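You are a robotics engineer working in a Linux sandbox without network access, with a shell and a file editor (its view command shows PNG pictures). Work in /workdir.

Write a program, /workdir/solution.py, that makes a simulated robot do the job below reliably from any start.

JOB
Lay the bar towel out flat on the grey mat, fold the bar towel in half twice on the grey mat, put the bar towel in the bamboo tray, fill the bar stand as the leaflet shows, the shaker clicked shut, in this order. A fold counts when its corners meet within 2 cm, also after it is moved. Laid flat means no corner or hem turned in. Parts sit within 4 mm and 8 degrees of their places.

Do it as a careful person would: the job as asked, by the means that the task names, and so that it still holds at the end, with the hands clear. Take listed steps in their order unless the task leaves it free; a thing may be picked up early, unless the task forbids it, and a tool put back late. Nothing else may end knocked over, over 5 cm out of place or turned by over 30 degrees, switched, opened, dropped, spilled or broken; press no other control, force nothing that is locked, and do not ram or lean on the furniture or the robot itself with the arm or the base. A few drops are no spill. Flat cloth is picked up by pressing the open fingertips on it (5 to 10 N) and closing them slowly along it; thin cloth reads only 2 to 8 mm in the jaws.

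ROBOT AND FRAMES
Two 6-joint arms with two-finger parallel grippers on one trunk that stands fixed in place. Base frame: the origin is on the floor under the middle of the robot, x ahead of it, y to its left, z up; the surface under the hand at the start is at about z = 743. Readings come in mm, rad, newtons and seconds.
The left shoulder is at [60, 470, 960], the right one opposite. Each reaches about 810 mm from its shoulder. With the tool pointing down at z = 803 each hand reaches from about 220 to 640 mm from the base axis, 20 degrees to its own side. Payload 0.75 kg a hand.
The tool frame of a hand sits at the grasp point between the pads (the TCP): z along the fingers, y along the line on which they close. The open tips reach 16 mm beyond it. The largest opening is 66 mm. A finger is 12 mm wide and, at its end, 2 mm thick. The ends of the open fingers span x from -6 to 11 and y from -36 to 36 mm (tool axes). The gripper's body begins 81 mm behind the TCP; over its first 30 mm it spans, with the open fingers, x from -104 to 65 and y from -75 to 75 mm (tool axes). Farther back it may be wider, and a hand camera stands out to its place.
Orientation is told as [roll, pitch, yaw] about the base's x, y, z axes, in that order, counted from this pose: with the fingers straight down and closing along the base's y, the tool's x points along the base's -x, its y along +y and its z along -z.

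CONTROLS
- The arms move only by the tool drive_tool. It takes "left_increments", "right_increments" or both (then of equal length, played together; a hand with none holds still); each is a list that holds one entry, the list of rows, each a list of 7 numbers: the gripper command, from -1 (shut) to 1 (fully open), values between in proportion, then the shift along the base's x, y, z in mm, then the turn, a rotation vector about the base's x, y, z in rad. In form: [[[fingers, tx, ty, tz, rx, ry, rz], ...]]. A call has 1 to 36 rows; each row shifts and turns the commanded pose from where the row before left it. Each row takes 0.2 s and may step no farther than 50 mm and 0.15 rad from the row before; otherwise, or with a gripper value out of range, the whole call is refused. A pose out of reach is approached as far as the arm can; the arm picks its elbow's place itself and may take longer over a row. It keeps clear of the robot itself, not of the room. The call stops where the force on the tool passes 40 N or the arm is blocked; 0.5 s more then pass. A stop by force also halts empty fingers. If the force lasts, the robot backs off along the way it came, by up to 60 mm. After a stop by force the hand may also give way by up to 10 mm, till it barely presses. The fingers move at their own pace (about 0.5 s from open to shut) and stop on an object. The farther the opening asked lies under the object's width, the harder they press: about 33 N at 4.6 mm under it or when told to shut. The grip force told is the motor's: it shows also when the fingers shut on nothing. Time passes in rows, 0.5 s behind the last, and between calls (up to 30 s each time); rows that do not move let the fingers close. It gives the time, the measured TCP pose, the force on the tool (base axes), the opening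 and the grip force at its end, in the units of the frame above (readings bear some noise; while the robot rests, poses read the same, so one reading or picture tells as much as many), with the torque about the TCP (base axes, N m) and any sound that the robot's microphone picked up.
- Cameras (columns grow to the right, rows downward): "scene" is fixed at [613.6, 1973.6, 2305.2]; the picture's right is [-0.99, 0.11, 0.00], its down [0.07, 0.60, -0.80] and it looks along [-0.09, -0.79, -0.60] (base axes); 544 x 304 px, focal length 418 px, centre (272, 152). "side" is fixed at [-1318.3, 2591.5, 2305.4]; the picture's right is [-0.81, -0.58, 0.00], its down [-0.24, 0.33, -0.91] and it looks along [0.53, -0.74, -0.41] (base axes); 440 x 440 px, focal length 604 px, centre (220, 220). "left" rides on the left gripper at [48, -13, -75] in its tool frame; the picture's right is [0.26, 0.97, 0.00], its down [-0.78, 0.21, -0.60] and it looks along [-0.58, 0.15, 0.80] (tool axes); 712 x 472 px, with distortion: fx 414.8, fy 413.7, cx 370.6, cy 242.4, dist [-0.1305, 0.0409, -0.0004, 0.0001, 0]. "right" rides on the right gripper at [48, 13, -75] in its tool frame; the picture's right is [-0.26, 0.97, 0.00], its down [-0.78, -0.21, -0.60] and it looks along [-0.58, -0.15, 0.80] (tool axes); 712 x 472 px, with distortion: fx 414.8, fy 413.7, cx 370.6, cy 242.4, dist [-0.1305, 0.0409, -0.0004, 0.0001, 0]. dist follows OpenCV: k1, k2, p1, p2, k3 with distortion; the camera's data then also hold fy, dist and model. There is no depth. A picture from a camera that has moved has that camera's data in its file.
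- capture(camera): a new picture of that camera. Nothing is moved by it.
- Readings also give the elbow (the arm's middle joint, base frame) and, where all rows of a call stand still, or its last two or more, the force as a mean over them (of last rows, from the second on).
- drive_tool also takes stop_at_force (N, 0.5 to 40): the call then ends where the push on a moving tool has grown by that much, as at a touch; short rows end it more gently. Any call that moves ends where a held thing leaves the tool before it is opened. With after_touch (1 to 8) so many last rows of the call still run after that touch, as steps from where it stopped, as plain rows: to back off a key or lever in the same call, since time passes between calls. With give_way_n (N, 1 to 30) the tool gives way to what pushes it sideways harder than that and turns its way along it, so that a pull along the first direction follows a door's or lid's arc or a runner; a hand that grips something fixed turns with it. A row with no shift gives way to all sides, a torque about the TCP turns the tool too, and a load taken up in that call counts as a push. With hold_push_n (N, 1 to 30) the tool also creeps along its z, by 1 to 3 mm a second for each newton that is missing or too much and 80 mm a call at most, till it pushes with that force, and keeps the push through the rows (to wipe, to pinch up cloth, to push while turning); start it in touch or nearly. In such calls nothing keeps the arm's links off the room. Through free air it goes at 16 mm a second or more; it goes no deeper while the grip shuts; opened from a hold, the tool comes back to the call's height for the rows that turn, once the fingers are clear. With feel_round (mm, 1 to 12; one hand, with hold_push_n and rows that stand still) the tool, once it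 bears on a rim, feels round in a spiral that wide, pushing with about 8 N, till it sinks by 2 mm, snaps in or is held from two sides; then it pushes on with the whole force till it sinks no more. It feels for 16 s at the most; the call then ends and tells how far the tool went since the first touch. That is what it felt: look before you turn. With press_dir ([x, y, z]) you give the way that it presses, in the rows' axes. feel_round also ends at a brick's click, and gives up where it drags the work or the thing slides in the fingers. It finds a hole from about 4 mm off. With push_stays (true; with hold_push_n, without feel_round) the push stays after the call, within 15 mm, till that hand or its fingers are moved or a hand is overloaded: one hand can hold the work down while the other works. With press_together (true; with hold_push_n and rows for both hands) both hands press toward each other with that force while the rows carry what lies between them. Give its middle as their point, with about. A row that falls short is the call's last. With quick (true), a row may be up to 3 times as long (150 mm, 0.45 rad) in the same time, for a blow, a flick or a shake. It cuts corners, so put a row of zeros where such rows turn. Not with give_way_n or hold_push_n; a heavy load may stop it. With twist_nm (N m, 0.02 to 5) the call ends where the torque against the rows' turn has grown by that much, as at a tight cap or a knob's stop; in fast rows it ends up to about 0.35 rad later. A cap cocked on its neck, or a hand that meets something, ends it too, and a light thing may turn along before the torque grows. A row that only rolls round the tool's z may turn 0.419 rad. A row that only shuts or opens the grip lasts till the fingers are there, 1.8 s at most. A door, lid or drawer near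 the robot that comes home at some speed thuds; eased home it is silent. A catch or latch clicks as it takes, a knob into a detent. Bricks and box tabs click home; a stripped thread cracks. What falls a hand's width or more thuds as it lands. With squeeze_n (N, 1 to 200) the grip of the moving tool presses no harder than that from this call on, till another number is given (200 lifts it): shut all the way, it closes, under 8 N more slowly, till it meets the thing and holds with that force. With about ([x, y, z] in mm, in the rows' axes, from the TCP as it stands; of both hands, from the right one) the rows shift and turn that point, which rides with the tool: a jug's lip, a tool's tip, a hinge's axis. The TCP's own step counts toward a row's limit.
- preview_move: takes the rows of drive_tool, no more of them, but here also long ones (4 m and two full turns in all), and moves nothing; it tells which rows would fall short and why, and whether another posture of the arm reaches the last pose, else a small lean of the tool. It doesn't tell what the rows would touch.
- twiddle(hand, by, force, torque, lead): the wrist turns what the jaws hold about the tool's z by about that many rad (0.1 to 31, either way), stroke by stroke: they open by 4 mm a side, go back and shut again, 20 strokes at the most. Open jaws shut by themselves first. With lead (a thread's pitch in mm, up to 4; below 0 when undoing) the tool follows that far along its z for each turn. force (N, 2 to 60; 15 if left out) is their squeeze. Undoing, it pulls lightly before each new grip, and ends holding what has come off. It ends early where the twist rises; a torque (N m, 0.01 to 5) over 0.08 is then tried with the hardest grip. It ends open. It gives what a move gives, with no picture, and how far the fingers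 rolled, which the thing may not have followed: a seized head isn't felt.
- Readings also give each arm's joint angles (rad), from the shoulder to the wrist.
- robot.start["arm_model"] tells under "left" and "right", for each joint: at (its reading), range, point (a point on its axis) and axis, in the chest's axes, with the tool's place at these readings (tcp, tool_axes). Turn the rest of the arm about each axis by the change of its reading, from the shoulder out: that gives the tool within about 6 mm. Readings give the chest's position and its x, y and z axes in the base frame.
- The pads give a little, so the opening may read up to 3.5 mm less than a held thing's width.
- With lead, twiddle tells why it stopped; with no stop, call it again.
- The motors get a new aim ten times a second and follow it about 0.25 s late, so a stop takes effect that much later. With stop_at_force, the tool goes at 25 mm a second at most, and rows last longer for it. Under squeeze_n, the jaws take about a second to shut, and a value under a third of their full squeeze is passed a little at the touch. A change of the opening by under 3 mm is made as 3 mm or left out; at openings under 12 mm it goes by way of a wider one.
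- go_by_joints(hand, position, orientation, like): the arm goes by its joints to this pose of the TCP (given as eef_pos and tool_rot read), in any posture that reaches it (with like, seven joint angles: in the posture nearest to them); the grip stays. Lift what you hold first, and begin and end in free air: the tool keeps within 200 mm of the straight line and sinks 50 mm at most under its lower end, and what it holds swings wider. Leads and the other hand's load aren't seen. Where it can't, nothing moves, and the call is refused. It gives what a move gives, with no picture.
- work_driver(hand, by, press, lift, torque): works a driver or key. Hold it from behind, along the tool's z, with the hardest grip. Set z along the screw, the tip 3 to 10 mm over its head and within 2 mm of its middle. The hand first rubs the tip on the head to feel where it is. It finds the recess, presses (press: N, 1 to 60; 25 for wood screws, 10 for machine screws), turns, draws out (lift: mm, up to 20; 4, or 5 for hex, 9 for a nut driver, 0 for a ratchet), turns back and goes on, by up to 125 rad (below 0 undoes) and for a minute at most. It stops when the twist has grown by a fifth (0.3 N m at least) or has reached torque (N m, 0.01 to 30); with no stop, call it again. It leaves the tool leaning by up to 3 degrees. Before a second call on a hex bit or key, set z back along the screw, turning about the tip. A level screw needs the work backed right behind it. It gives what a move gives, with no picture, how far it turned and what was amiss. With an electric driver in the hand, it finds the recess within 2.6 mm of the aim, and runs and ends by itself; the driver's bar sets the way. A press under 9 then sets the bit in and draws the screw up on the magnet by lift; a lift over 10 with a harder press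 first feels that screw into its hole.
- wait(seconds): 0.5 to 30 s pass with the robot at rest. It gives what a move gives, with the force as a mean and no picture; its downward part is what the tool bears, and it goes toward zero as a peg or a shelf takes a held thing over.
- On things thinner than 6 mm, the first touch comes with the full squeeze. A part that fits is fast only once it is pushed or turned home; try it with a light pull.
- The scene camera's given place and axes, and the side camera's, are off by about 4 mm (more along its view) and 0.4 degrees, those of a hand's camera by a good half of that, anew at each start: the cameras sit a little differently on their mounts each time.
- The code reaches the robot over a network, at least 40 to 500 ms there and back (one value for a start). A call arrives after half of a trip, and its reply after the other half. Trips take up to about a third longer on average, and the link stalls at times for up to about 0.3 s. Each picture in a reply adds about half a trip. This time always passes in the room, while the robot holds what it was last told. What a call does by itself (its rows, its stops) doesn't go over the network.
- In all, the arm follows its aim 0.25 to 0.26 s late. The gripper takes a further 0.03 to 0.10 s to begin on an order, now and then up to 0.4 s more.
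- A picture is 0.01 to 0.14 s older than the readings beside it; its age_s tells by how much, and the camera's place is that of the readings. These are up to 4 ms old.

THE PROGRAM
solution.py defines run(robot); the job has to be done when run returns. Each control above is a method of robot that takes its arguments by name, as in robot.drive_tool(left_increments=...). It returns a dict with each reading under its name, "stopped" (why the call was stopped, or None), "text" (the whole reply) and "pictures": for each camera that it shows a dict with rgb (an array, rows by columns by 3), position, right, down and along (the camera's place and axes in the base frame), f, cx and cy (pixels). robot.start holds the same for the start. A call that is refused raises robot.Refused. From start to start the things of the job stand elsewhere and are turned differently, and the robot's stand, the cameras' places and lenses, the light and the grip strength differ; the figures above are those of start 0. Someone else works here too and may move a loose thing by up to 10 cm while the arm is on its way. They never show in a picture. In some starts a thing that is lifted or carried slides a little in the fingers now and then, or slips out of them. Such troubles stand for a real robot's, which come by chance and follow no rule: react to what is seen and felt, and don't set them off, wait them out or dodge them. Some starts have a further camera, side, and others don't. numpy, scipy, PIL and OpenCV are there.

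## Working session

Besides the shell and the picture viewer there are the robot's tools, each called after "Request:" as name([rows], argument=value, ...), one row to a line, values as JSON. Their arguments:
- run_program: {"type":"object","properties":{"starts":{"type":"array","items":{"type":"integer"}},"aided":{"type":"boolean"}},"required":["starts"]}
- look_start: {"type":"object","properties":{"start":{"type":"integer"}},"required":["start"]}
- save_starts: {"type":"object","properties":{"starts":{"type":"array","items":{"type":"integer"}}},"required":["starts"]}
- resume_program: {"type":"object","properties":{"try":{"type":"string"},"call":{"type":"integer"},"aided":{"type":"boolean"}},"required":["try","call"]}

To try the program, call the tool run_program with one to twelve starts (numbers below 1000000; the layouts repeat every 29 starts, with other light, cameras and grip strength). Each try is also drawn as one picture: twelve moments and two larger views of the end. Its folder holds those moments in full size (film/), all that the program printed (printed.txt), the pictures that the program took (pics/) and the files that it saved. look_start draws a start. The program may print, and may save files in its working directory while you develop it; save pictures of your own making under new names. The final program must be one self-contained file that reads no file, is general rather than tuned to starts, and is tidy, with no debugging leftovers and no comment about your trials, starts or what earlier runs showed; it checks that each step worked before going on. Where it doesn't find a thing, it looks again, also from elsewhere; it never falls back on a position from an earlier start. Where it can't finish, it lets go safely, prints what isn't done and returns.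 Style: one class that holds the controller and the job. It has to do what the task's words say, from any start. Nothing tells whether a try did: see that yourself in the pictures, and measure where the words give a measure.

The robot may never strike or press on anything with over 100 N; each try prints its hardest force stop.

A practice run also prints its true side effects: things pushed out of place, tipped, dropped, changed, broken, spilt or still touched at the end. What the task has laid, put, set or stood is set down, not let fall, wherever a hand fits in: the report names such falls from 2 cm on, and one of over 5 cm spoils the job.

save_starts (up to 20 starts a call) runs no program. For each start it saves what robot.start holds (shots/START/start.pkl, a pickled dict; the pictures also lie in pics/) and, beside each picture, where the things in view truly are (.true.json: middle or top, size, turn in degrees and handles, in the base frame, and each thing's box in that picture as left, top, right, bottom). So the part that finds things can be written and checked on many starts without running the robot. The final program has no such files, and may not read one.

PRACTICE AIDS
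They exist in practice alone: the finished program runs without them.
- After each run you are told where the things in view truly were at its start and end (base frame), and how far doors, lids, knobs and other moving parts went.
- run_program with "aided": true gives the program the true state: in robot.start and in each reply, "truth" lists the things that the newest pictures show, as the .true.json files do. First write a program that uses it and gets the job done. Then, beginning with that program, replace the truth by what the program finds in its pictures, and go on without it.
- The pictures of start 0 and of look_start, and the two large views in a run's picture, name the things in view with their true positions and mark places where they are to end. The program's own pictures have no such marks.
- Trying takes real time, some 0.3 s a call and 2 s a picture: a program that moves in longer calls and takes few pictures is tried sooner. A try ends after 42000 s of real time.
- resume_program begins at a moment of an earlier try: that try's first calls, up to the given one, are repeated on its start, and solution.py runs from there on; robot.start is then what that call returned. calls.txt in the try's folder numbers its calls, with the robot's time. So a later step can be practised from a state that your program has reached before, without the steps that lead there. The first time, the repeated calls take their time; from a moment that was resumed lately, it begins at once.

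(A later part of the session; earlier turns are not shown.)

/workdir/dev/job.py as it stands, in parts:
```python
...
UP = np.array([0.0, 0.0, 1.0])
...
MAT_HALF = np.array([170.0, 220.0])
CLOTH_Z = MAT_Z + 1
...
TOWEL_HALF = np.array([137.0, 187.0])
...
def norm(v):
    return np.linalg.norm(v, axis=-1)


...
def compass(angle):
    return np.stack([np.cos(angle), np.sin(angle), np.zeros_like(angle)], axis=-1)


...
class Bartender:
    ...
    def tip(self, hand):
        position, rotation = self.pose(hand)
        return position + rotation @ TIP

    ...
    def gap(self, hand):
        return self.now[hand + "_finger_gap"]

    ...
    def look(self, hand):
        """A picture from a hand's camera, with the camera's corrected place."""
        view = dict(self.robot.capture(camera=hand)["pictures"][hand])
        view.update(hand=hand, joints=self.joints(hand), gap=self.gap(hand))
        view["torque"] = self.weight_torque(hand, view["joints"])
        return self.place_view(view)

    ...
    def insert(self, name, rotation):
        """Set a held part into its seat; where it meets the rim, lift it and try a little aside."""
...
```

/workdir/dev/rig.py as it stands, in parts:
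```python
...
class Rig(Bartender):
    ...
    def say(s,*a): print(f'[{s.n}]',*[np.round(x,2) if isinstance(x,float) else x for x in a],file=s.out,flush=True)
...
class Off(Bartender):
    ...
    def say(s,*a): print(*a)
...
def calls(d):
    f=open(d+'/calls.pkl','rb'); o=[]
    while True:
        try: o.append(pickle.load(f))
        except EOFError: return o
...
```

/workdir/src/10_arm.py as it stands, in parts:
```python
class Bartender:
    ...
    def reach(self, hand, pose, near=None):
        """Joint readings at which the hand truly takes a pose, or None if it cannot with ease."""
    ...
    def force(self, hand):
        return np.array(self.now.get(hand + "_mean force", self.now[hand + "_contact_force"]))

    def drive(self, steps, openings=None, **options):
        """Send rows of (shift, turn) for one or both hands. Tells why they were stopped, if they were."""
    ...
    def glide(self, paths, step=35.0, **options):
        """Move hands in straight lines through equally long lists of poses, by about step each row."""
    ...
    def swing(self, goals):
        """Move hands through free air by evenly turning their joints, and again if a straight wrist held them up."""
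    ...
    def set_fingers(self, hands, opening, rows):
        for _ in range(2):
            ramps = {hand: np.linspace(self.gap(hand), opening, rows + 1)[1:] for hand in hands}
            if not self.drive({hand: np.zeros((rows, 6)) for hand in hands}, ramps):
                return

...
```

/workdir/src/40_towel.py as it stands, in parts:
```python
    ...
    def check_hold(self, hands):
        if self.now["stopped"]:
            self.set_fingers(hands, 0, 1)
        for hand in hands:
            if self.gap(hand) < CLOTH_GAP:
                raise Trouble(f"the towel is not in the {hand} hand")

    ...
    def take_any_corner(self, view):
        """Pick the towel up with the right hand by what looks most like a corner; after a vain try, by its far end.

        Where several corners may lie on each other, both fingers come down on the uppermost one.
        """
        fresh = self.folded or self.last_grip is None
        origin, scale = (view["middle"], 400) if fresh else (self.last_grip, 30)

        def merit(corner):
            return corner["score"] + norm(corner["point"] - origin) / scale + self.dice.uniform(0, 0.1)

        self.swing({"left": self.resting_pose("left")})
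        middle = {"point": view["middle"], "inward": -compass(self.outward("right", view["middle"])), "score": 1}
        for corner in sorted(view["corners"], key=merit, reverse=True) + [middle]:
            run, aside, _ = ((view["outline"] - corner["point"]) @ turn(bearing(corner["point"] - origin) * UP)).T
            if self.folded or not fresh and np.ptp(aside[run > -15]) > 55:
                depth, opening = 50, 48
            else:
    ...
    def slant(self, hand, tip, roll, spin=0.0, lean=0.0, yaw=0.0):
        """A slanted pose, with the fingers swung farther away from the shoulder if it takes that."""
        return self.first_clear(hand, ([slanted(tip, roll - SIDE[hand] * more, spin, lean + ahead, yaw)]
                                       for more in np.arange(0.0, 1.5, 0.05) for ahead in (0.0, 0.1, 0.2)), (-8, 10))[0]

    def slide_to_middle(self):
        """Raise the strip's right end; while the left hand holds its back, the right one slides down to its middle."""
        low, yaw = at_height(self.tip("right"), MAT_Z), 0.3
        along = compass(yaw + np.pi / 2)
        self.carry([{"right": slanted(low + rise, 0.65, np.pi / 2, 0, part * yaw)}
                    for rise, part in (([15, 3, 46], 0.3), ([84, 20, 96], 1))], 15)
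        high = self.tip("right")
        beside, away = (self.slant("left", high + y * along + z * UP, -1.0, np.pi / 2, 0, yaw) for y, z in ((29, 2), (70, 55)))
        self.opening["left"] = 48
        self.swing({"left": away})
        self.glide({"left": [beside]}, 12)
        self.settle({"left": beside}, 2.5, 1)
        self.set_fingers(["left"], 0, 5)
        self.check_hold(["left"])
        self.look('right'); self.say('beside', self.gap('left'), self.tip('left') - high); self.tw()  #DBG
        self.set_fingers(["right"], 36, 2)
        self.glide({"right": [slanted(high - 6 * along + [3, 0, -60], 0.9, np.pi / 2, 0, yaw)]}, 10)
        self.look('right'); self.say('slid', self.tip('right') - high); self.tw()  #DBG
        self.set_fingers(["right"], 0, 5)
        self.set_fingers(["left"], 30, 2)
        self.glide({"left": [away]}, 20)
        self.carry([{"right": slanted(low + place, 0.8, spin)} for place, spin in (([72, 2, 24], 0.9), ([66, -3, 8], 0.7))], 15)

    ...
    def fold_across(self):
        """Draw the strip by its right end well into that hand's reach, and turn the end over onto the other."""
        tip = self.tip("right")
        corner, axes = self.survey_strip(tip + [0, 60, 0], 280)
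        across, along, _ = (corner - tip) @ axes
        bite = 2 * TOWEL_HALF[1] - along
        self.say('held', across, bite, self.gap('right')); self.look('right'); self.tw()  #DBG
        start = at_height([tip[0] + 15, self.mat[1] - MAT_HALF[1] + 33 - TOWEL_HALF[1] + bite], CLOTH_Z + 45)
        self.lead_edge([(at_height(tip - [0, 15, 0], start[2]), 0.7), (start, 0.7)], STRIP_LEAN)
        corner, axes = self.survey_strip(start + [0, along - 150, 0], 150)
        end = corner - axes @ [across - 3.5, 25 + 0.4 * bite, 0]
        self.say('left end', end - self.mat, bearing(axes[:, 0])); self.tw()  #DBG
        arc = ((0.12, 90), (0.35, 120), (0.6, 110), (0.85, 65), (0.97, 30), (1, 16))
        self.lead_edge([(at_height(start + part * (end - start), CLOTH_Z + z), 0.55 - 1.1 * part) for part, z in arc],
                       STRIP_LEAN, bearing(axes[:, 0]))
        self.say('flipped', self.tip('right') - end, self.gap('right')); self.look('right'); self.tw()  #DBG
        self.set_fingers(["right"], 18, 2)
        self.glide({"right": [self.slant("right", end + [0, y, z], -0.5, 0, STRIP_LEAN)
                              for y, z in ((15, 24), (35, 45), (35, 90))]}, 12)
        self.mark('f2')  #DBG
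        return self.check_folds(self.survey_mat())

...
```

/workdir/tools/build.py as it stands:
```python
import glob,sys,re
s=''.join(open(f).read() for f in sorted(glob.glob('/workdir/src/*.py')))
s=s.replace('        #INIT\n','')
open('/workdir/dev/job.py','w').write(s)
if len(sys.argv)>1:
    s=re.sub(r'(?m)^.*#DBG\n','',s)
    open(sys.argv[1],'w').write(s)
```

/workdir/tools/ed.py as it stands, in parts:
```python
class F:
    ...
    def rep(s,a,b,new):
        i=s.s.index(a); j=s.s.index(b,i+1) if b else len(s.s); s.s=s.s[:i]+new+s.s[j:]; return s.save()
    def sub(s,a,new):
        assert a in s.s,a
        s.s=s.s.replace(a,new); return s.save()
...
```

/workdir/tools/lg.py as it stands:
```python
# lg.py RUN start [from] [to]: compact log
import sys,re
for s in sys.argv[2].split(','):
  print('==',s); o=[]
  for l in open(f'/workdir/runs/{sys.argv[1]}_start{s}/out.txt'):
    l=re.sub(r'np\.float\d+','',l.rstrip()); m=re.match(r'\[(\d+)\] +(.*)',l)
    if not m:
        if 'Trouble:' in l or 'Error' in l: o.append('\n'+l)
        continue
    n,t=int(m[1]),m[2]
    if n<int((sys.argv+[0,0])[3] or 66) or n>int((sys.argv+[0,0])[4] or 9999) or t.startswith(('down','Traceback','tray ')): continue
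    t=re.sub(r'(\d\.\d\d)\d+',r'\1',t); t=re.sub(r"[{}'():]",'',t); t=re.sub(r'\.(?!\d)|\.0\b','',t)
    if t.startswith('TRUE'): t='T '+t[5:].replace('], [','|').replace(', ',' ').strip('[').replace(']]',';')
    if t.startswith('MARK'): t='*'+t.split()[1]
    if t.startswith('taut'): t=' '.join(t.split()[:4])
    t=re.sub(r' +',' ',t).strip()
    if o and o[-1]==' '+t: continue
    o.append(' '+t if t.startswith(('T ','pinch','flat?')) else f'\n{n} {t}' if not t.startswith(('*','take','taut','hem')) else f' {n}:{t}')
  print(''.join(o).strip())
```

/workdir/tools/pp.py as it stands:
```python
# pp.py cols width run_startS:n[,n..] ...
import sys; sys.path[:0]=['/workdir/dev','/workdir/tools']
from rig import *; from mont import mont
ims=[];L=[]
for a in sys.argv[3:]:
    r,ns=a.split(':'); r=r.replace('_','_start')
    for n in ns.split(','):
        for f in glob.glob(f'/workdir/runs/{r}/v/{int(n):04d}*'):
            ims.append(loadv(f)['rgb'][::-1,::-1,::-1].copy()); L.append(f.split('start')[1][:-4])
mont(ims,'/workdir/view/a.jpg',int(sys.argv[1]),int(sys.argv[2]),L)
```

```bash
cd /workdir && python3 tools/lg.py 089 75 305 330; python3 tools/lg.py 089 77 323 340; python3 tools/lg.py 089 98 129 145; python3 tools/lg.py 089 89 348 390; grep -h beside runs/089*/out.txt runs/081*/out.txt | cut -c7- | tr '\n' ';'; grep -E '^(31[4-9]|32[0-7]) ' runs/089_start75/moves.txt | cut -c1-330;  grep -h 'tray ' runs/089_start93/out.txt
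```

```text
== 75
flat? [87, 80, 85, 77] 8 305:*flat pinch left 2.4, right 2 315:*f1 T 7 -189 1|5 -186 11|18 185 2|14 184 1; 0.49 763
322 beside 2 [-12.4 32.1 -6.3] T 4 -190 1|6 -184 14|18 184 2|14 184 1; 0.35 854
325 slid [ 4.6 -4.7 -60.6] T 4 -190 1|4 -185 13|18 184 2|14 184 1; 0.35 855
327 Trouble towel the left hand cannot reach [ 362 -109 877]
== 77
flat? [86, 12, 82, 81] 8 323:*flat pinch left 2.2, right 2.2 332:*f1 T -21 182 1|-19 172 6|-44 -196 1|-47 -176 8; 0.45 768
337 Trouble towel the towel is not in the left hand
== 98
flat? [87, 79, 81, 81] 5 129:*flat pinch left 2.5, right 2 138:*f1 T -13 161 2|-15 165 2|-21 -210 1|-20 -215 2; 0.51 766
143 Trouble towel the towel is not in the left hand
== 89
flat? [81, 85, 76, 82] 6 348:*flat pinch left 3.2, right 2.4 356:*f1 T -17 -211 7|-16 -206 3|-16 164 1|-17 165 2; 0.49 761
362 beside 1.6 [-6.8 26.2 2.1] T -20 -211 7|-20 -207 2|-16 164 1|-17 165 3; 0.34 850
365 slid [ 4 -5.5 -58.4] T -21 -211 6|-21 -207 3|-16 164 1|-17 165 3; 0.34 851
373 RECT [137 277] 4 T -2 -210 13|-23 -208 6|-20 162 1|-20 159 3; 0.5 777
373 held 71.48 38.61 2.4 T -2 -210 13|-23 -208 6|-20 162 1|-20 159 3; 0.5 777
378 RECT [137 141] 7 T 14 -372 49|6 -351 34|-15 -6 1|-14 -9 3; 0.49 813
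378 left end [-76.4 -51.2 1 ] 0.08 T 14 -372 49|6 -351 34|-15 -6 1|-14 -9 3; 0.49 813
379 flipped [ 0.8 8.6 36.5] 2.4 T -26 6 43|-26 -63 54|-15 -6 1|-14 -9 3; 0.25 817 382:*f2
385 RECT [137 187] 10 T -9 12 1|-96 -64 19|-15 -7 1|-12 -9 1; 0.27 763
385 short [84, 88]
385 Trouble towel the top layer of the folded towel falls short
387 TOWEL FAILED the top layer of the folded towel falls short 387:*end
beside 1.8 [-9.2 26.9  0.1];beside 1.8 [-6.8 24.9  4.7];beside 1.6 [-7.8 26.6  3.5];beside 2.0 [-12.4  32.1  -6.3];beside 1.7 [-6.  26.3  2.2];beside 1.7 [-9.9 27.7 -0.2];beside 1.8 [-8.6 27.8 -0.5];beside 1.6 [-8.8 26.6  2.1];beside 1.6 [-6.8 26.2  2.1];beside 1.9 [-7.7 25.8  3.9];beside 2.0 [-6.1 26.8  2.6];beside 2.0 [-10.2  27.   -1.3];beside 1.7 [-8.5 26.2  3.2];beside 1.7 [-9.4 26.9  1.9];beside 1.6 [-7.5 24.8  4.4];beside 1.7 [-8.6 26.6  4.1];beside 1.9 [-8.8 25.6  3. ];beside 1.9 [-8.7 27.   1.5];beside 1.3 [-8.  25.4  4.9];beside 1.9 [-7.6 27.2  3.9];beside 1.6 [-7.4 24.8  5.2];beside 1.8 [-7.5 25.5  3.7];beside 1.8 [-7.5 26.3  4.5];beside 1.8 [-10.1  26.4   3. ];beside 1.8 [-8.9 26.5  4.5];beside 1.8 [-6.3 26.2  4.1];beside 1.9 [-8.6 25.6  3.6];314 drive_tool {} t 677.8 real 9 ('l', 2, [304.5, 137.8, 766.2], [0.5, 1.2, -0.1], 20.4)  
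315 drive_tool {} t 679.7 real 6 ('l', 5, [300.4, 137.6, 832.1], [-0.1, 0.6, -2.9], 66.0)  
317 drive_tool {} t 682.8 real 8 ('r', 9, [386.2, -182.5, 858.4], [-4.0, -1.4, 0.2], 2.0)  
318 drive_tool {} t 685.7 real 6 ('l', 9, [350.0, -93.4, 911.1], [-2.6, 3.4, 2.9], 48.0)  
319 drive_tool {} t 688.4 real 5 ('l', 6, [366.4, -135.8, 860.4], [-0.7, -0.4, 0.6], 48.0)  
320 drive_tool {} t 689.4 real 2 ('l', 1, [360.9, -129.8, 848.6], [0.8, -1.5, -2.2], 48.0)  
321 drive_tool {} t 693.2 real 9 ('l', 5, [360.2, -128.2, 846.7], [1.6, -1.8, 0.0], 2.0)  
323 drive_tool {} t 695.3 real 4 ('r', 2, [387.0, -182.3, 858.6], [-4.7, -1.6, 0.8], 36.0)  
324 drive_tool {} t 697.7 real 6 ('r', 7, [396.7, -188.7, 797.5], [-3.7, -0.9, 2.9], 36.0)  
326 drive_tool {} t 700.9 real 8 ('r', 5, [397.2, -189.4, 796.4], [-2.8, -1.1, 1.7], 2.4)  
327 drive_tool {} t 702.6 real 5 ('l', 2, [360.7, -128.8, 847.6], [0.1, -1.9, -1.8], 30.0)  
[64] tray 0.7181905 [ 320.8 -400.3  746. ] 0.03
[163] tray 0.5264023 [ 316.  -443.2  746. ] -0.05
[173] MARK tray t 304.7
[175] tray 0.5819611 [ 334.1 -442.1  746. ] -0.05
[367] tray 0.57196397 [ 314.  -443.1  746. ] -0.05
[377] MARK tray t 707.5
[379] tray 0.5637283 [ 334.1 -442.1  746. ] -0.05
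```

```bash
cd /workdir && grep -E '^(33[0-7]) ' runs/089_start77/moves.txt | cut -c1-330; grep -E '^(13[3-9]|14[0-3]) ' runs/089_start98/moves.txt | cut -c1-330; cat > /tmp/a.py <<'E'
import sys; sys.path[:0]=['/workdir/dev']
from rig import *
last=None
for f in sorted(glob.glob('runs/089_start93/v/*')):
    v=pickle.load(open(f,'rb')); t=v['truth'].get('bamboo tray',{}).get('centre')
    if t!=last: print(f,t); last=t
E
python3 /tmp/a.py; python3 tools/pp.py 3 500 089_77:333 089_98:139 089_89:357,362,365,373
```

```text
330 drive_tool {} t 671.0 real 16 ('l', 27, [316.1, 137.7, 764.7], [3.9, -6.4, -1.9], 2.2) ('r', 27, [317.0, -200.0, 760.2], [5.9, 4.6, 4.4], 2.4)  
331 drive_tool {} t 677.1 real 12 ('l', 2, [314.2, 140.2, 763.8], [1.2, -1.1, -0.1], 20.4)  
332 drive_tool {} t 678.8 real 4 ('l', 5, [315.2, 141.0, 827.5], [-0.3, -0.4, -2.6], 66.0)  
334 drive_tool {} t 681.6 real 6 ('r', 9, [399.4, -184.3, 844.7], [-4.3, -2.3, 1.0], 2.2)  
335 drive_tool {} t 684.2 real 6 ('l', 10, [362.3, -100.8, 904.7], [-1.7, 3.8, 3.0], 48.0)  
336 drive_tool {} t 686.3 real 5 ('l', 7, [376.2, -141.3, 843.3], [-2.0, 4.3, 2.1], 48.0)  
337 drive_tool {} t 689.2 real 7 ('l', 5, [375.8, -142.0, 842.4], [-1.6, 2.8, 2.6], 0.0)  
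133 drive_tool {'hold_push_n': 5.5, 'press_dir': [0, 0, -1]} t 298.4 real 7 ('l', 10, [429.8, 129.3, 760.3], [-0.3, 0.6, 6.9], 30.8) ('r', 10, [438.9, -207.1, 761.2], [-1.0, 0.5, 1.6], 29.7) stopped in row 6 (right hand): the held thing left the tool; the commanded pose is now the measured one 
134 drive_tool {} t 300.6 real 6 ('l', 3, [429.6, 129.1, 760.3], [-1.6, 2.1, 4.9], 2.5) ('r', 3, [438.9, -206.7, 761.4], [0.5, 0.2, 1.4], 2.0)  
135 drive_tool {} t 302.0 real 5 ('l', 2, [425.2, 133.2, 774.1], [-0.5, -0.6, -3.0], 2.5) ('r', 2, [438.4, -207.5, 781.5], [4.2, 3.0, -3.6], 2.0)  
136 drive_tool {} t 308.4 real 17 ('l', 27, [323.7, 117.0, 767.7], [3.9, -4.7, -1.6], 2.5) ('r', 27, [320.6, -217.6, 764.4], [1.4, 0.5, 2.4], 2.0)  
137 drive_tool {} t 310.5 real 5 ('l', 2, [323.5, 117.1, 767.7], [0.0, -0.1, 0.3], 20.4)  
138 drive_tool {} t 312.5 real 4 ('l', 5, [321.2, 118.8, 832.7], [0.0, -0.5, -2.9], 66.1)  
140 drive_tool {} t 316.0 real 7 ('r', 9, [401.3, -202.2, 853.3], [-4.0, -2.1, 0.4], 2.0)  
141 drive_tool {} t 318.6 real 5 ('l', 8, [373.7, -113.8, 913.8], [-3.3, 5.1, 2.2], 47.9)  
142 drive_tool {} t 321.0 real 5 ('l', 7, [387.9, -153.6, 853.8], [-2.5, 4.4, 3.1], 47.9)  
143 drive_tool {} t 323.5 real 5 ('l', 5, [388.3, -155.2, 855.1], [-2.7, 2.8, 2.8], 0.0)  
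runs/089_start93/v/0002_left.pkl [324.0, -401.0, 751.0]
runs/089_start93/v/0149_right.pkl [325.0, -401.0, 751.0]
runs/089_start93/v/0152_left.pkl [319.0, -445.0, 751.0]
```

View /workdir/view/a.jpg

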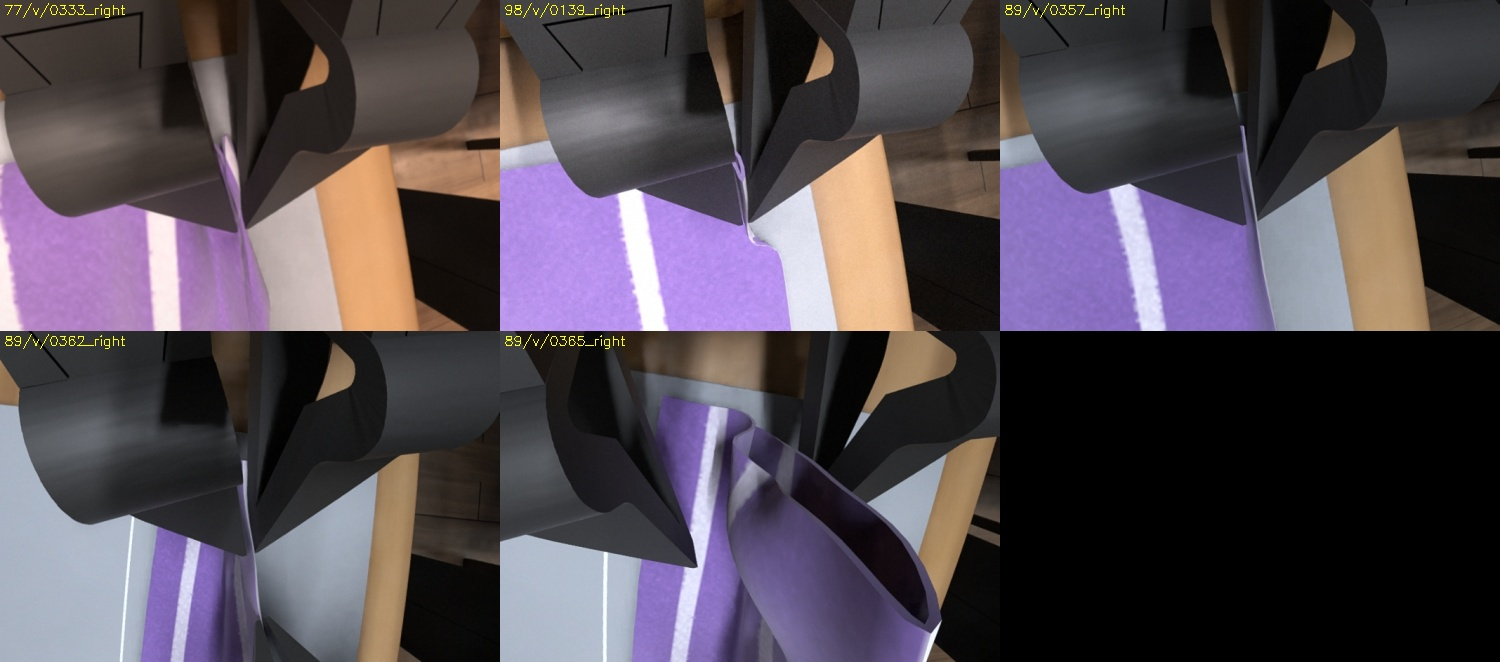

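```bash
cd /workdir; python3 tools/lg.py 089 93 147 153; cat tools/anyc2.py tools/ends.py; python3 tools/lg.py 089 92 66 236 | cut -c1-230
```

```text
== 93
148 RECT [139 269] 5 T 21 156 2|18 155 1|18 -218 12|19 -215 13; 0.49 784
148 held 62.08 46.35 2.3 T 21 156 2|18 155 1|18 -218 12|19 -215 13; 0.49 784
153 RECT [138 144] 6 T 21 -4 2|19 -4 1|37 -373 31|40 -373 35; 0.49 799
153 left end [-33.7 -50.8 1 ] 0.06 T 21 -4 2|19 -4 1|37 -373 31|40 -373 35; 0.49 799
# charts at 'any corner' with grip and scores
import sys; sys.path[:0]=['/workdir/dev','/workdir/tools']
from rig import *; from mont import mont
ims=[];L=[]
for d in sorted(sum((glob.glob('/workdir/runs/'+g) for g in sys.argv[2:]),[])):
    b=Off(sorted(glob.glob('/workdir/runs/*_start'+d.split('start')[1]+'/state_*_cal.pkl'))[-1]); cs=calls(d); T=open(d+'/out.txt').readlines()
    for i,l in enumerate(T):
        m=re.match(r'\[(\d+)\] any corner',l)
        if not m: continue
        n=int(m[1]); res=next((x.split()[3] for x in T[i:i+6] if 'end len' in x),'0')
        if not eval(os.environ.get('IF','True')): continue
        v=b.see_towel(loadv(sorted(f for f in glob.glob(d+'/v/*') if int(os.path.basename(f)[:4])<=n)[-1])); b.truth=v['truth']
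        c=np.pad(np.dstack([chart(v,v['rgb'][...,k],744) for k in (2,1,0)]).astype(np.uint8),((200,200),(200,200),(0,0)))
        o=(v['middle']-CHART_ORIGIN).astype(int)-[130,215,0]
        im=c[o[0]+200:o[0]+460,o[1]+200:o[1]+630].copy(); px=lambda p:tuple((p-CHART_ORIGIN-o)[1::-1].astype(int).tolist())
        for p in on_level(v,project(v,b.corners()),744): cv2.circle(im,px(p),5,(0,0,255),-1)
        for k in v['corners']: cv2.putText(im,'%d'%(100*k['score']),px(k['point']),0,0.6,(0,0,0),2)
        q=next((x for x in cs if x[0]>n and x[2].get('hold_push_n')),None)
        if q: b.now=q[3]; cv2.circle(im,px(b.tip('right')),6,(0,255,0),-1)
        ims.append(im); L.append(d.split('start')[1]+':%d -> %d'%(n,float(res)))
print(len(ims)); k=int(sys.argv[1]); mont(ims[:42],'/workdir/view/a.jpg',k,1800//k,L[:42])
# ends.py KEY cols GLOB.. : charts at log lines starting with KEY
import sys; sys.path[:0]=['/workdir/dev','/workdir/tools']
from rig import *; from mont import mont
ims=[];L=[]
cond=os.environ.get('IF','True')
for d in sorted(sum((glob.glob('/workdir/runs/'+g) for g in sys.argv[3:]),[])):
    b=Off(sorted(glob.glob('/workdir/runs/*_start'+d.split('start')[1]+'/state_*_cal.pkl'))[-1])
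    for l in open(d+'/out.txt'):
        m=re.match(r'\[(\d+)\] ('+sys.argv[1]+')(.*)',l)
        if not m: continue
        n=int(m[1]); a=m[3].split()
        if not eval(cond): continue
        v=loadv(sorted(f for f in glob.glob(d+'/v/*') if int(os.path.basename(f)[:4])<=n)[-1]); b.truth=v['truth']
        c=np.dstack([chart(v,v['rgb'][...,k],746) for k in (2,1,0)]).astype(np.uint8)
        o=np.array([int(b.towel_place()[0])-35-150,-400,0])-CHART_ORIGIN.astype(int)
        im=c[o[0]:o[0]+300,o[1]:o[1]+540].copy()
        for p in on_level(v,project(v,b.corners()),746)-CHART_ORIGIN-o: cv2.circle(im,(int(p[1]),int(p[0])),5,(0,0,255),-1)
        ims.append(im); L.append(d.split('start')[1]+':%d '%n+' '.join(x for x in a if x!='score')[:20])
print(len(ims)); k=int(sys.argv[2]); mont(ims[:36],'/workdir/view/a.jpg',k,1800//k,L[:36])
== 92
67 RECT [142 241] 68 T 211 -458 -2|296 -407 9|225 -307 4|127 -431 -2; 0.17 829
72 any corner 0.27 42 [ 88.2 -374.9 1 ] pinch right 6.5
83 end len 174.73 score 0.75 70 T -55 -201 1|-53 -153 7|-120 -245 15|-51 -349 13; 0.16 868
83 Trouble the trailing towel does not end in an open corner
91 RECT [112 270] 43 T -55 -201 1|-53 -153 6|-116 -242 16|-40 -344 4; 0.21 812
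96 any corner -0.01 50 [ -51.3 -152 1 ] pinch right 3
107 end len 326.39 score -0.29 40 T -144 -285 8|-54 -358 88|-54 -75 15|-49 10 21; 0.32 844
107 Trouble the trailing towel does not end in an open corner
115 RECT [ 99 371] 47 T -143 -285 8|-64 -359 6|-54 -75 15|-49 8 21; 0.33 805
120 any corner 0.73 50 [-40.9 23.6 1 ] pinch right 0
127 Trouble the towel is not in the right hand
134 RECT [ 99 367] 42 T -143 -285 8|-64 -359 6|-54 -75 15|-56 12 16; 0.32 804
139 any corner 0.55 30 [-48 16.9 1 ] pinch right 1.5
150 end len 346.01 score -0.11 40 T -28 13 14|-28 6 1|-122 -116 1|-57 -325 117; 0.38 860
150 Trouble the trailing towel does not end in an open corner
158 RECT [156 321] 75 T -27 10 14|-28 6 1|-122 -116 1|-54 -329 37; 0.41 789
163 any corner -0.06 30 [62.9 25.9 1 ] pinch right 2.3
175 end len 371.11 score 0.69 95 T -31 -270 60|-31 -164 23|-154 42 8|-35 6 1; 0.42 846 177:take left 0.57 pinch left 1.9 184:taut 371.23 372 False
189 flap -1 [-1.6 -2.5 -5.9] T 81 -169 16|44 -72 4|65 153 53|-146 47 1; 0.54 797 189:*W
189 Trouble the corner of the towels upper flap is hidden
197 RECT [199 343] 124 T 81 -169 17|44 -73 5|93 167 15|-146 47 1; 0.56 773
202 any corner -0.26 30 [ 82.9 -240.1 1 ] pinch right 6.1
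213 end len 371.51 score 0.81 90 T -31 -294 74|-17 -185 3|-50 57 8|-126 8 1; 0.39 857 215:take left 0.79 pinch left 2.3 222:taut 372.49 372 False
227 flap -1 [-2.7 -5.2 -1.6] T 95 -177 19|38 -85 2|65 151 49|-149 37 1; 0.54 801 227:*W
227 Trouble the corner of the towels upper flap is hidden
235 RECT [206 347] 132 T 97 -177 19|38 -86 2|88 167 9|-149 37 1; 0.56 778
235 Trouble towel the towel does not lie flat
```

```bash
cd /workdir && IF='float(res)<362 or d[-2:]=="92"' python3 tools/anyc2.py 5 '089_*'
```

```text
24
```

View /workdir/view/a.jpg

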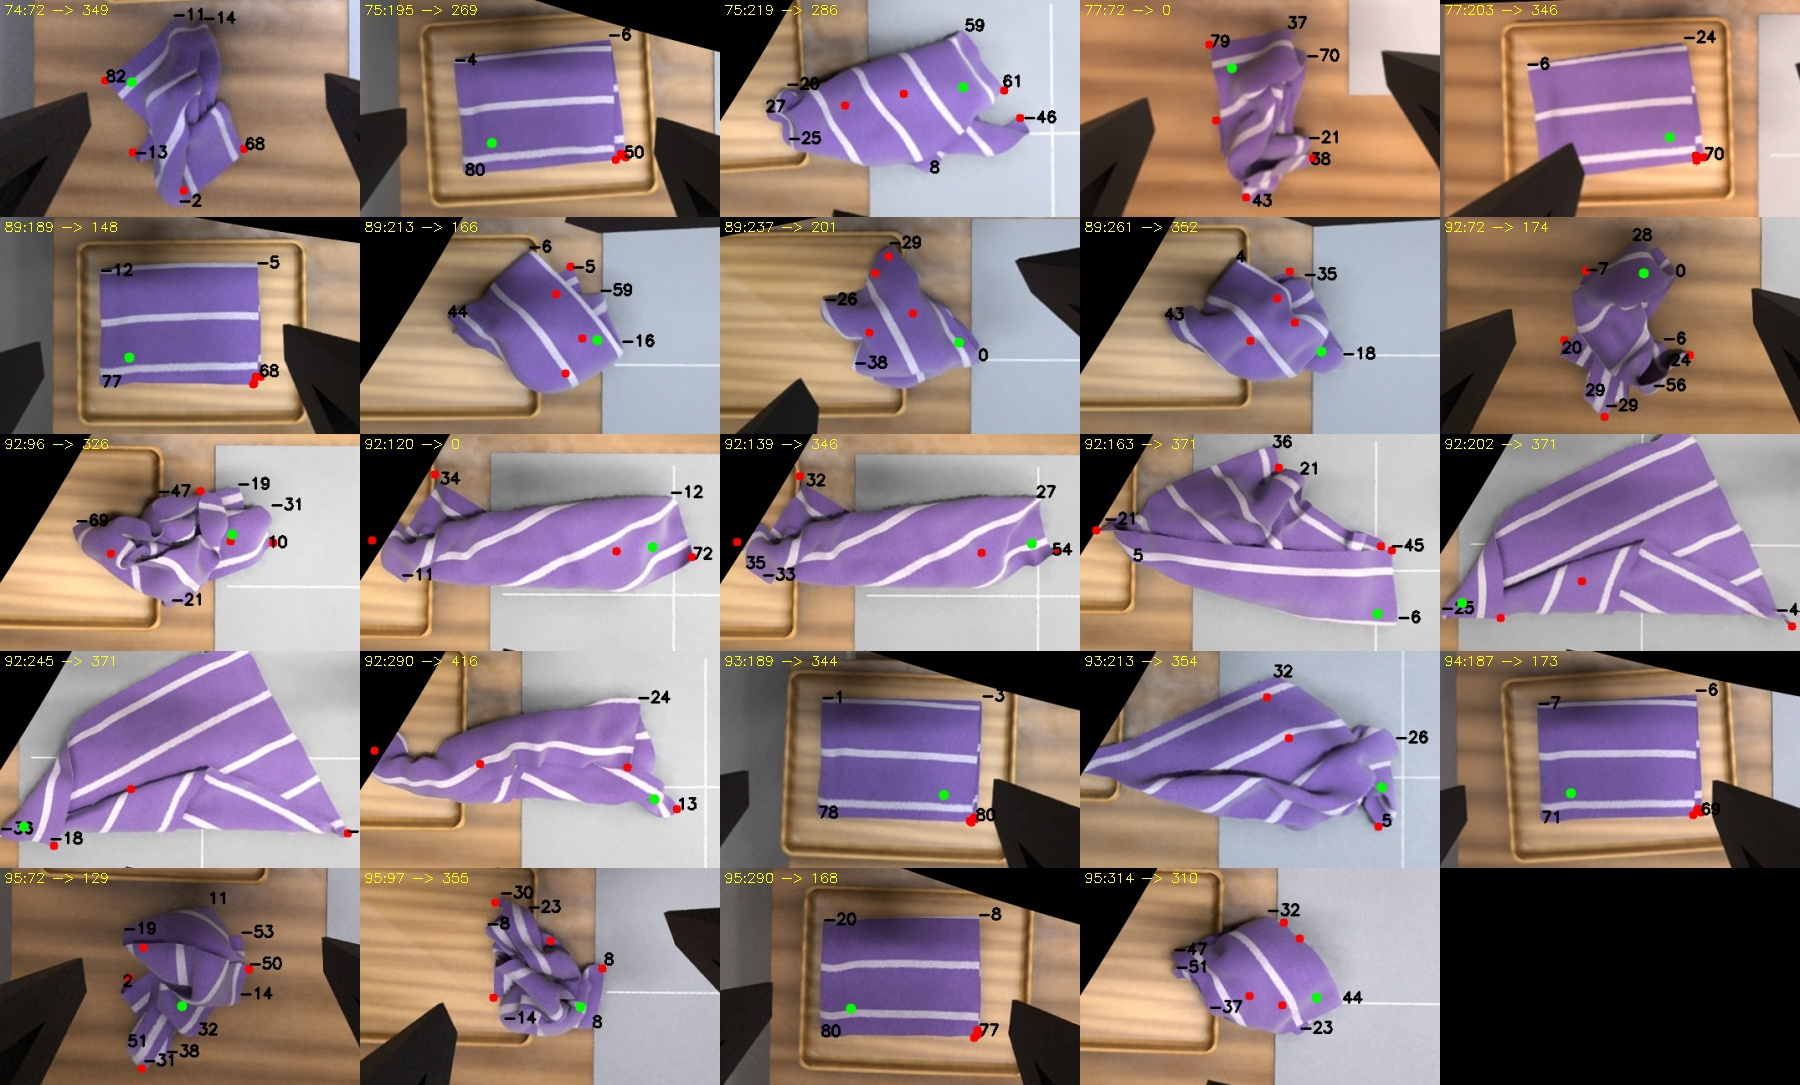

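```bash
cd /workdir && cat > tools/tm.py <<'E'
# tm.py GLOB..: when things moved
import sys; sys.path[:0]=['/workdir/dev']
from rig import *
for d in sorted(sum((glob.glob('/workdir/runs/'+g) for g in sys.argv[1:]),[])):
    last=None;o=[];pn=0
    L=[(int(m[1]),m[2]) for m in map(lambda l:re.match(r'\[(\d+)\] (\w+ ?[a-z0-9]*)',l),open(d+'/out.txt')) if m]
    for f in sorted(glob.glob(d+'/v/*')):
        t=pickle.load(open(f,'rb'))['truth'].get('bamboo tray',{}).get('centre'); n=int(os.path.basename(f)[:4])
        if t and last and norm(np.subtract(t,last))>2.5: o.append(f'{pn}-{n} {np.subtract(t,last)[:2]} after "{[x for k,x in L if k<n][-1]}"')
        last=t or last; pn=n
    if o: print(d[14:],'; '.join(o))
E
python3 tools/tm.py '06[78]_*' '081_*' '089_*'; cat > /tmp/a.py <<'E'
import sys; sys.path[:0]=['/workdir/dev']
from rig import *
for d in sorted(glob.glob('runs/08[19]_*')):
    b=Off(d); C={c[0]:c for c in calls(d)}
    for l in open(d+'/out.txt'):
        m=re.match(r'\[(\d+)\] beside',l)
        if m:
            b.now=C[int(m[1])-1][3]; high=b.tip('right'); along=compass(0.3+np.pi/2); o=[]
            for roll,yaw in ((-1,0.3),(-1,0.15),(-0.9,0.15)):
                o.append([round(float(b.reach('left',b.slant('left',high+y*along+z*UP,roll,np.pi/2,0,yaw))[4]),2) for y,z in ((29,-3),(70,55))])
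            print(d[-2:],b.mat[:2].round(),o,end=' | ')
            break
E
python3 /tmp/a.py
```

```text
067_start32 144-147 [ 0. -6.] after "held 76"
068_start60 177-180 [ 0. -4.] after "held 58"
068_start64 147-150 [-1. -9.] after "held 65"
081_start61 146-149 [ 0. -3.] after "held 67"
081_start62 162-172 [   1. -107.] after "MARK tray"
081_start67 146-149 [ 0. -4.] after "held 66"
081_start68 326-329 [-1. -4.] after "held 69"; 449-462 [4. 1.] after "pinch "
089_start89 149-152 [ 0. -3.] after "held 66"
089_start93 149-152 [ -6. -44.] after "held 62"
58 [457. -30.] [[0.25, 0.27], [0.42, 0.45], [0.47, 0.49]] | 59 [454. -28.] [[0.22, 0.24], [0.39, 0.41], [0.43, 0.45]] | 61 [456. -29.] [[0.22, 0.24], [0.4, 0.42], [0.44, 0.46]] | 62 [404.  13.] [[-0.2, -0.09], [0.41, 0.43], [0.42, 0.45]] | 67 [468. -31.] [[0.28, 0.3], [0.45, 0.47], [0.5, 0.52]] | 68 [450. -30.] [[0.21, 0.22], [0.38, 0.4], [0.45, 0.46]] | 70 [414.  21.] [[-0.22, -0.24], [-0.26, 0.43], [0.4, 0.44]] | 71 [457.  20.] [[-0.23, -0.11], [0.43, 0.45], [0.44, 0.47]] | 72 [454. -25.] [[0.2, 0.22], [0.37, 0.39], [0.41, 0.43]] | 73 [404. -72.] [[0.24, 0.23], [0.4, 0.4], [0.51, 0.49]] | 74 [450. -29.] [[0.16, 0.18], [0.34, 0.35], [0.41, 0.41]] | 75 [411. -29.] [[-0.06, -0.06], [0.37, 0.4], [0.41, 0.43]] | 76 [453. -26.] [[0.21, 0.23], [0.39, 0.4], [0.45, 0.46]] | 77 [453. -32.] [[0.21, 0.23], [0.39, 0.41], [0.44, 0.45]] | 89 [460.  18.] [[-0.23, -0.12], [0.43, 0.45], [0.44, 0.47]] | 92 [456. -32.] [[0.24, 0.26], [0.42, 0.44], [0.46, 0.48]] | 93 [405.  20.] [[-0.21, -0.1], [-0.24, 0.44], [0.42, 0.46]] | 94 [404. -28.] [[0.15, 0.17], [0.33, 0.34], [0.39, 0.4]] | 95 [463. -36.] [[0.31, 0.33], [0.48, 0.5], [0.53, 0.55]] | 98 [458. -29.] [[0.24, 0.26], [0.42, 0.44], [0.49, 0.49]] | 
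```

```bash
cd /workdir && cat > /tmp/a.py <<'E'
import sys; sys.path[:0]=['/workdir/dev']
from rig import *
for d in sorted(glob.glob('runs/08[19]_*')):
    b=Off(d); C={c[0]:c for c in calls(d)}
    for l in open(d+'/out.txt'):
        m=re.match(r'\[(\d+)\] held',l)
        if m:
            b.now=C[int(m[1])+2][3]; print(d[-2:],(b.tip('right')-b.mat).round(),(b.tray[0]-b.mat)[:2].round(),b.force('right'),end=' | ')
            break
E
python3 /tmp/a.py; python3 tools/pp.py 3 600 089_93:149,152 089_94:150; ls runs/089_start93/film
```

```text
58 [ -58. -338.   41.] [ -65. -383.] [-3.5  0.9  1.5] | 59 [ -56. -342.   40.] [ -66. -415.] [-3.9  0.   0.5] | 61 [ -62. -342.   37.] [ -78. -409.] [-3.2  1.5  1. ] | 62 [ -15. -342.   41.] [ -62. -537.] [-0.2  0.7 -2.6] | 67 [ -58. -339.   37.] [ -68. -407.] [-3.9  0.2  1.7] | 68 [ -61. -340.   37.] [ -61. -431.] [-2.9  1.2  1.3] | 70 [ 39. -17. 179.] [ -61. -431.] [-4.2 -5.2  0.2] | 71 [ -54. -341.   39.] [ -64. -409.] [-0.1  0.3 -2.4] | 72 [ -62. -341.   41.] [ -66. -429.] [-3.8  0.6  1.1] | 73 [ -22. -337.   32.] [ -46. -396.] [-1.9  1.4  1.4] | 74 [ -61. -343.   41.] [ -56. -382.] [-2.7  2.1  1.4] | 75 [ -27. -339.   41.] [ -66. -429.] [-3.4  1.3  1.4] | 76 [ -65. -339.   41.] [ -73. -407.] [-2.8  1.6  1.1] | 77 [ -62. -342.   40.] [ -58. -385.] [-4.8  0.8  2.1] | 89 [ -59. -342.   37.] [ -50. -430.] [-0.7  0.4 -3.1] | 92 [ -60. -342.   41.] [ -66. -422.] [-4.1  1.4  1.1] | 93 [ -20. -339.   29.] [ -71. -462.] [ 2.6  2.2 -2. ] | 94 [ -19. -340.   40.] [ -72. -403.] [-2.6  1.1  2.4] | 95 [ -57. -342.   38.] [ -61. -420.] [-3.1  1.3  1.7] | 98 [ -59. -342.   41.] [ -68. -393.] [-3.7  0.1  1.3] | 00_0s.png
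01_23s.png
02_47s.png
03_99s.png
04_127s.png
05_166s.png
06_214s.png
07_269s.png
08_342s.png
09_474s.png
10_585s.png
11_720s.png
```

View /workdir/view/a.jpg

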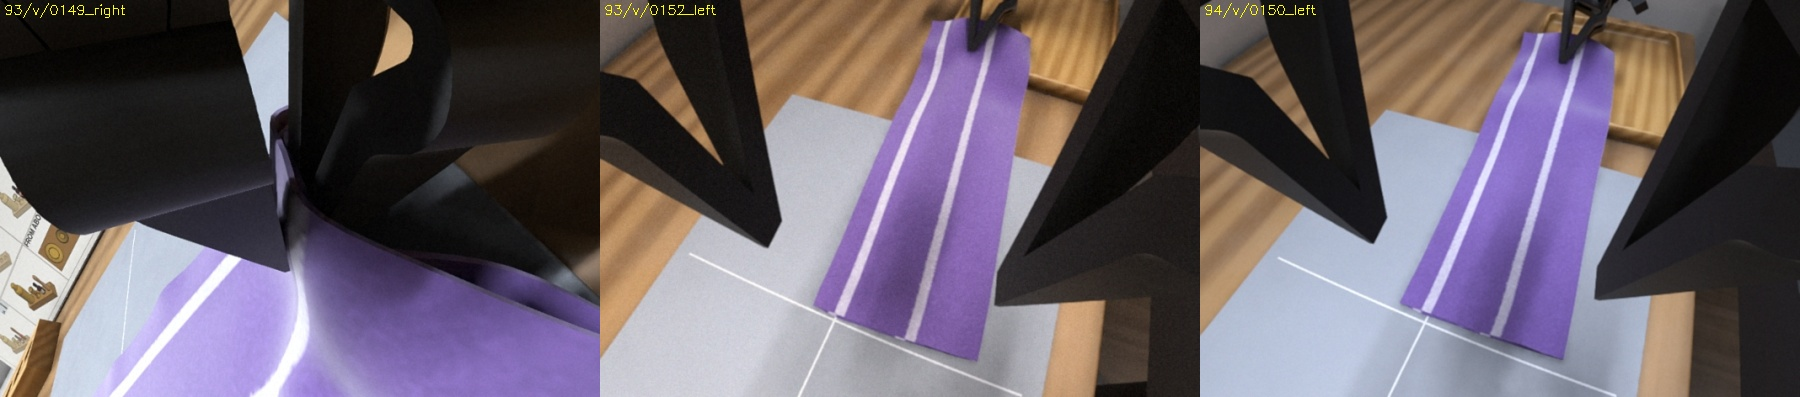

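```bash
cd /workdir && cat > /tmp/e.py <<'E'
import sys; sys.path.insert(0,'/workdir/tools')
from ed import F
f=F('40_towel.py')
f.rep('        beside, away = (self.slant("left"','        self.look(\'right\'); self.say(\'beside\'','''        away, *grips = (self.slant("left", high + y * along + z * UP, -0.9, np.pi / 2, 0, yaw / 2)
                        for y, z in ((70, 55), (29, -3), (26, -14), (26, -25)))
        self.opening["left"] = 48
        self.swing({"left": away})
        for grip in grips:
            self.set_fingers(["left"], 48, 2)
            self.glide({"left": [grip]}, 12)
            self.set_fingers(["left"], 0, 5)
            if self.gap("left") > 1:
                break
        self.check_hold(["left"])
''')
f.sub('''        self.glide({"left": [away]}, 20)
''','''        self.drive({"left": np.tile(np.r_[10 * along + 16 * UP, 0, 0, 0], (4, 1))})
''')
f.sub('self.mat[1] - MAT_HALF[1] + 33 - TOWEL_HALF[1] + bite], CLOTH_Z + 45)','self.mat[1] - MAT_HALF[1] + 42 - TOWEL_HALF[1] + bite], CLOTH_Z + 70)')
f.sub('''        origin, scale = (view["middle"], 400) if fresh else (self.last_grip, 30)
''','''        origin, scale = (view["middle"], 400) if fresh else (self.last_grip, 30)
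        if self.folded:
            origin, scale = view["middle"] - [70, 90, 0], 100
''')
E
python3 /tmp/e.py && python3 tools/build.py && IF='float(a[0])>345 and (float(a[2])<0.45 or int(a[3])<80)' python3 tools/ends.py 'end len' 5 '089_*'
```

```text
32
```

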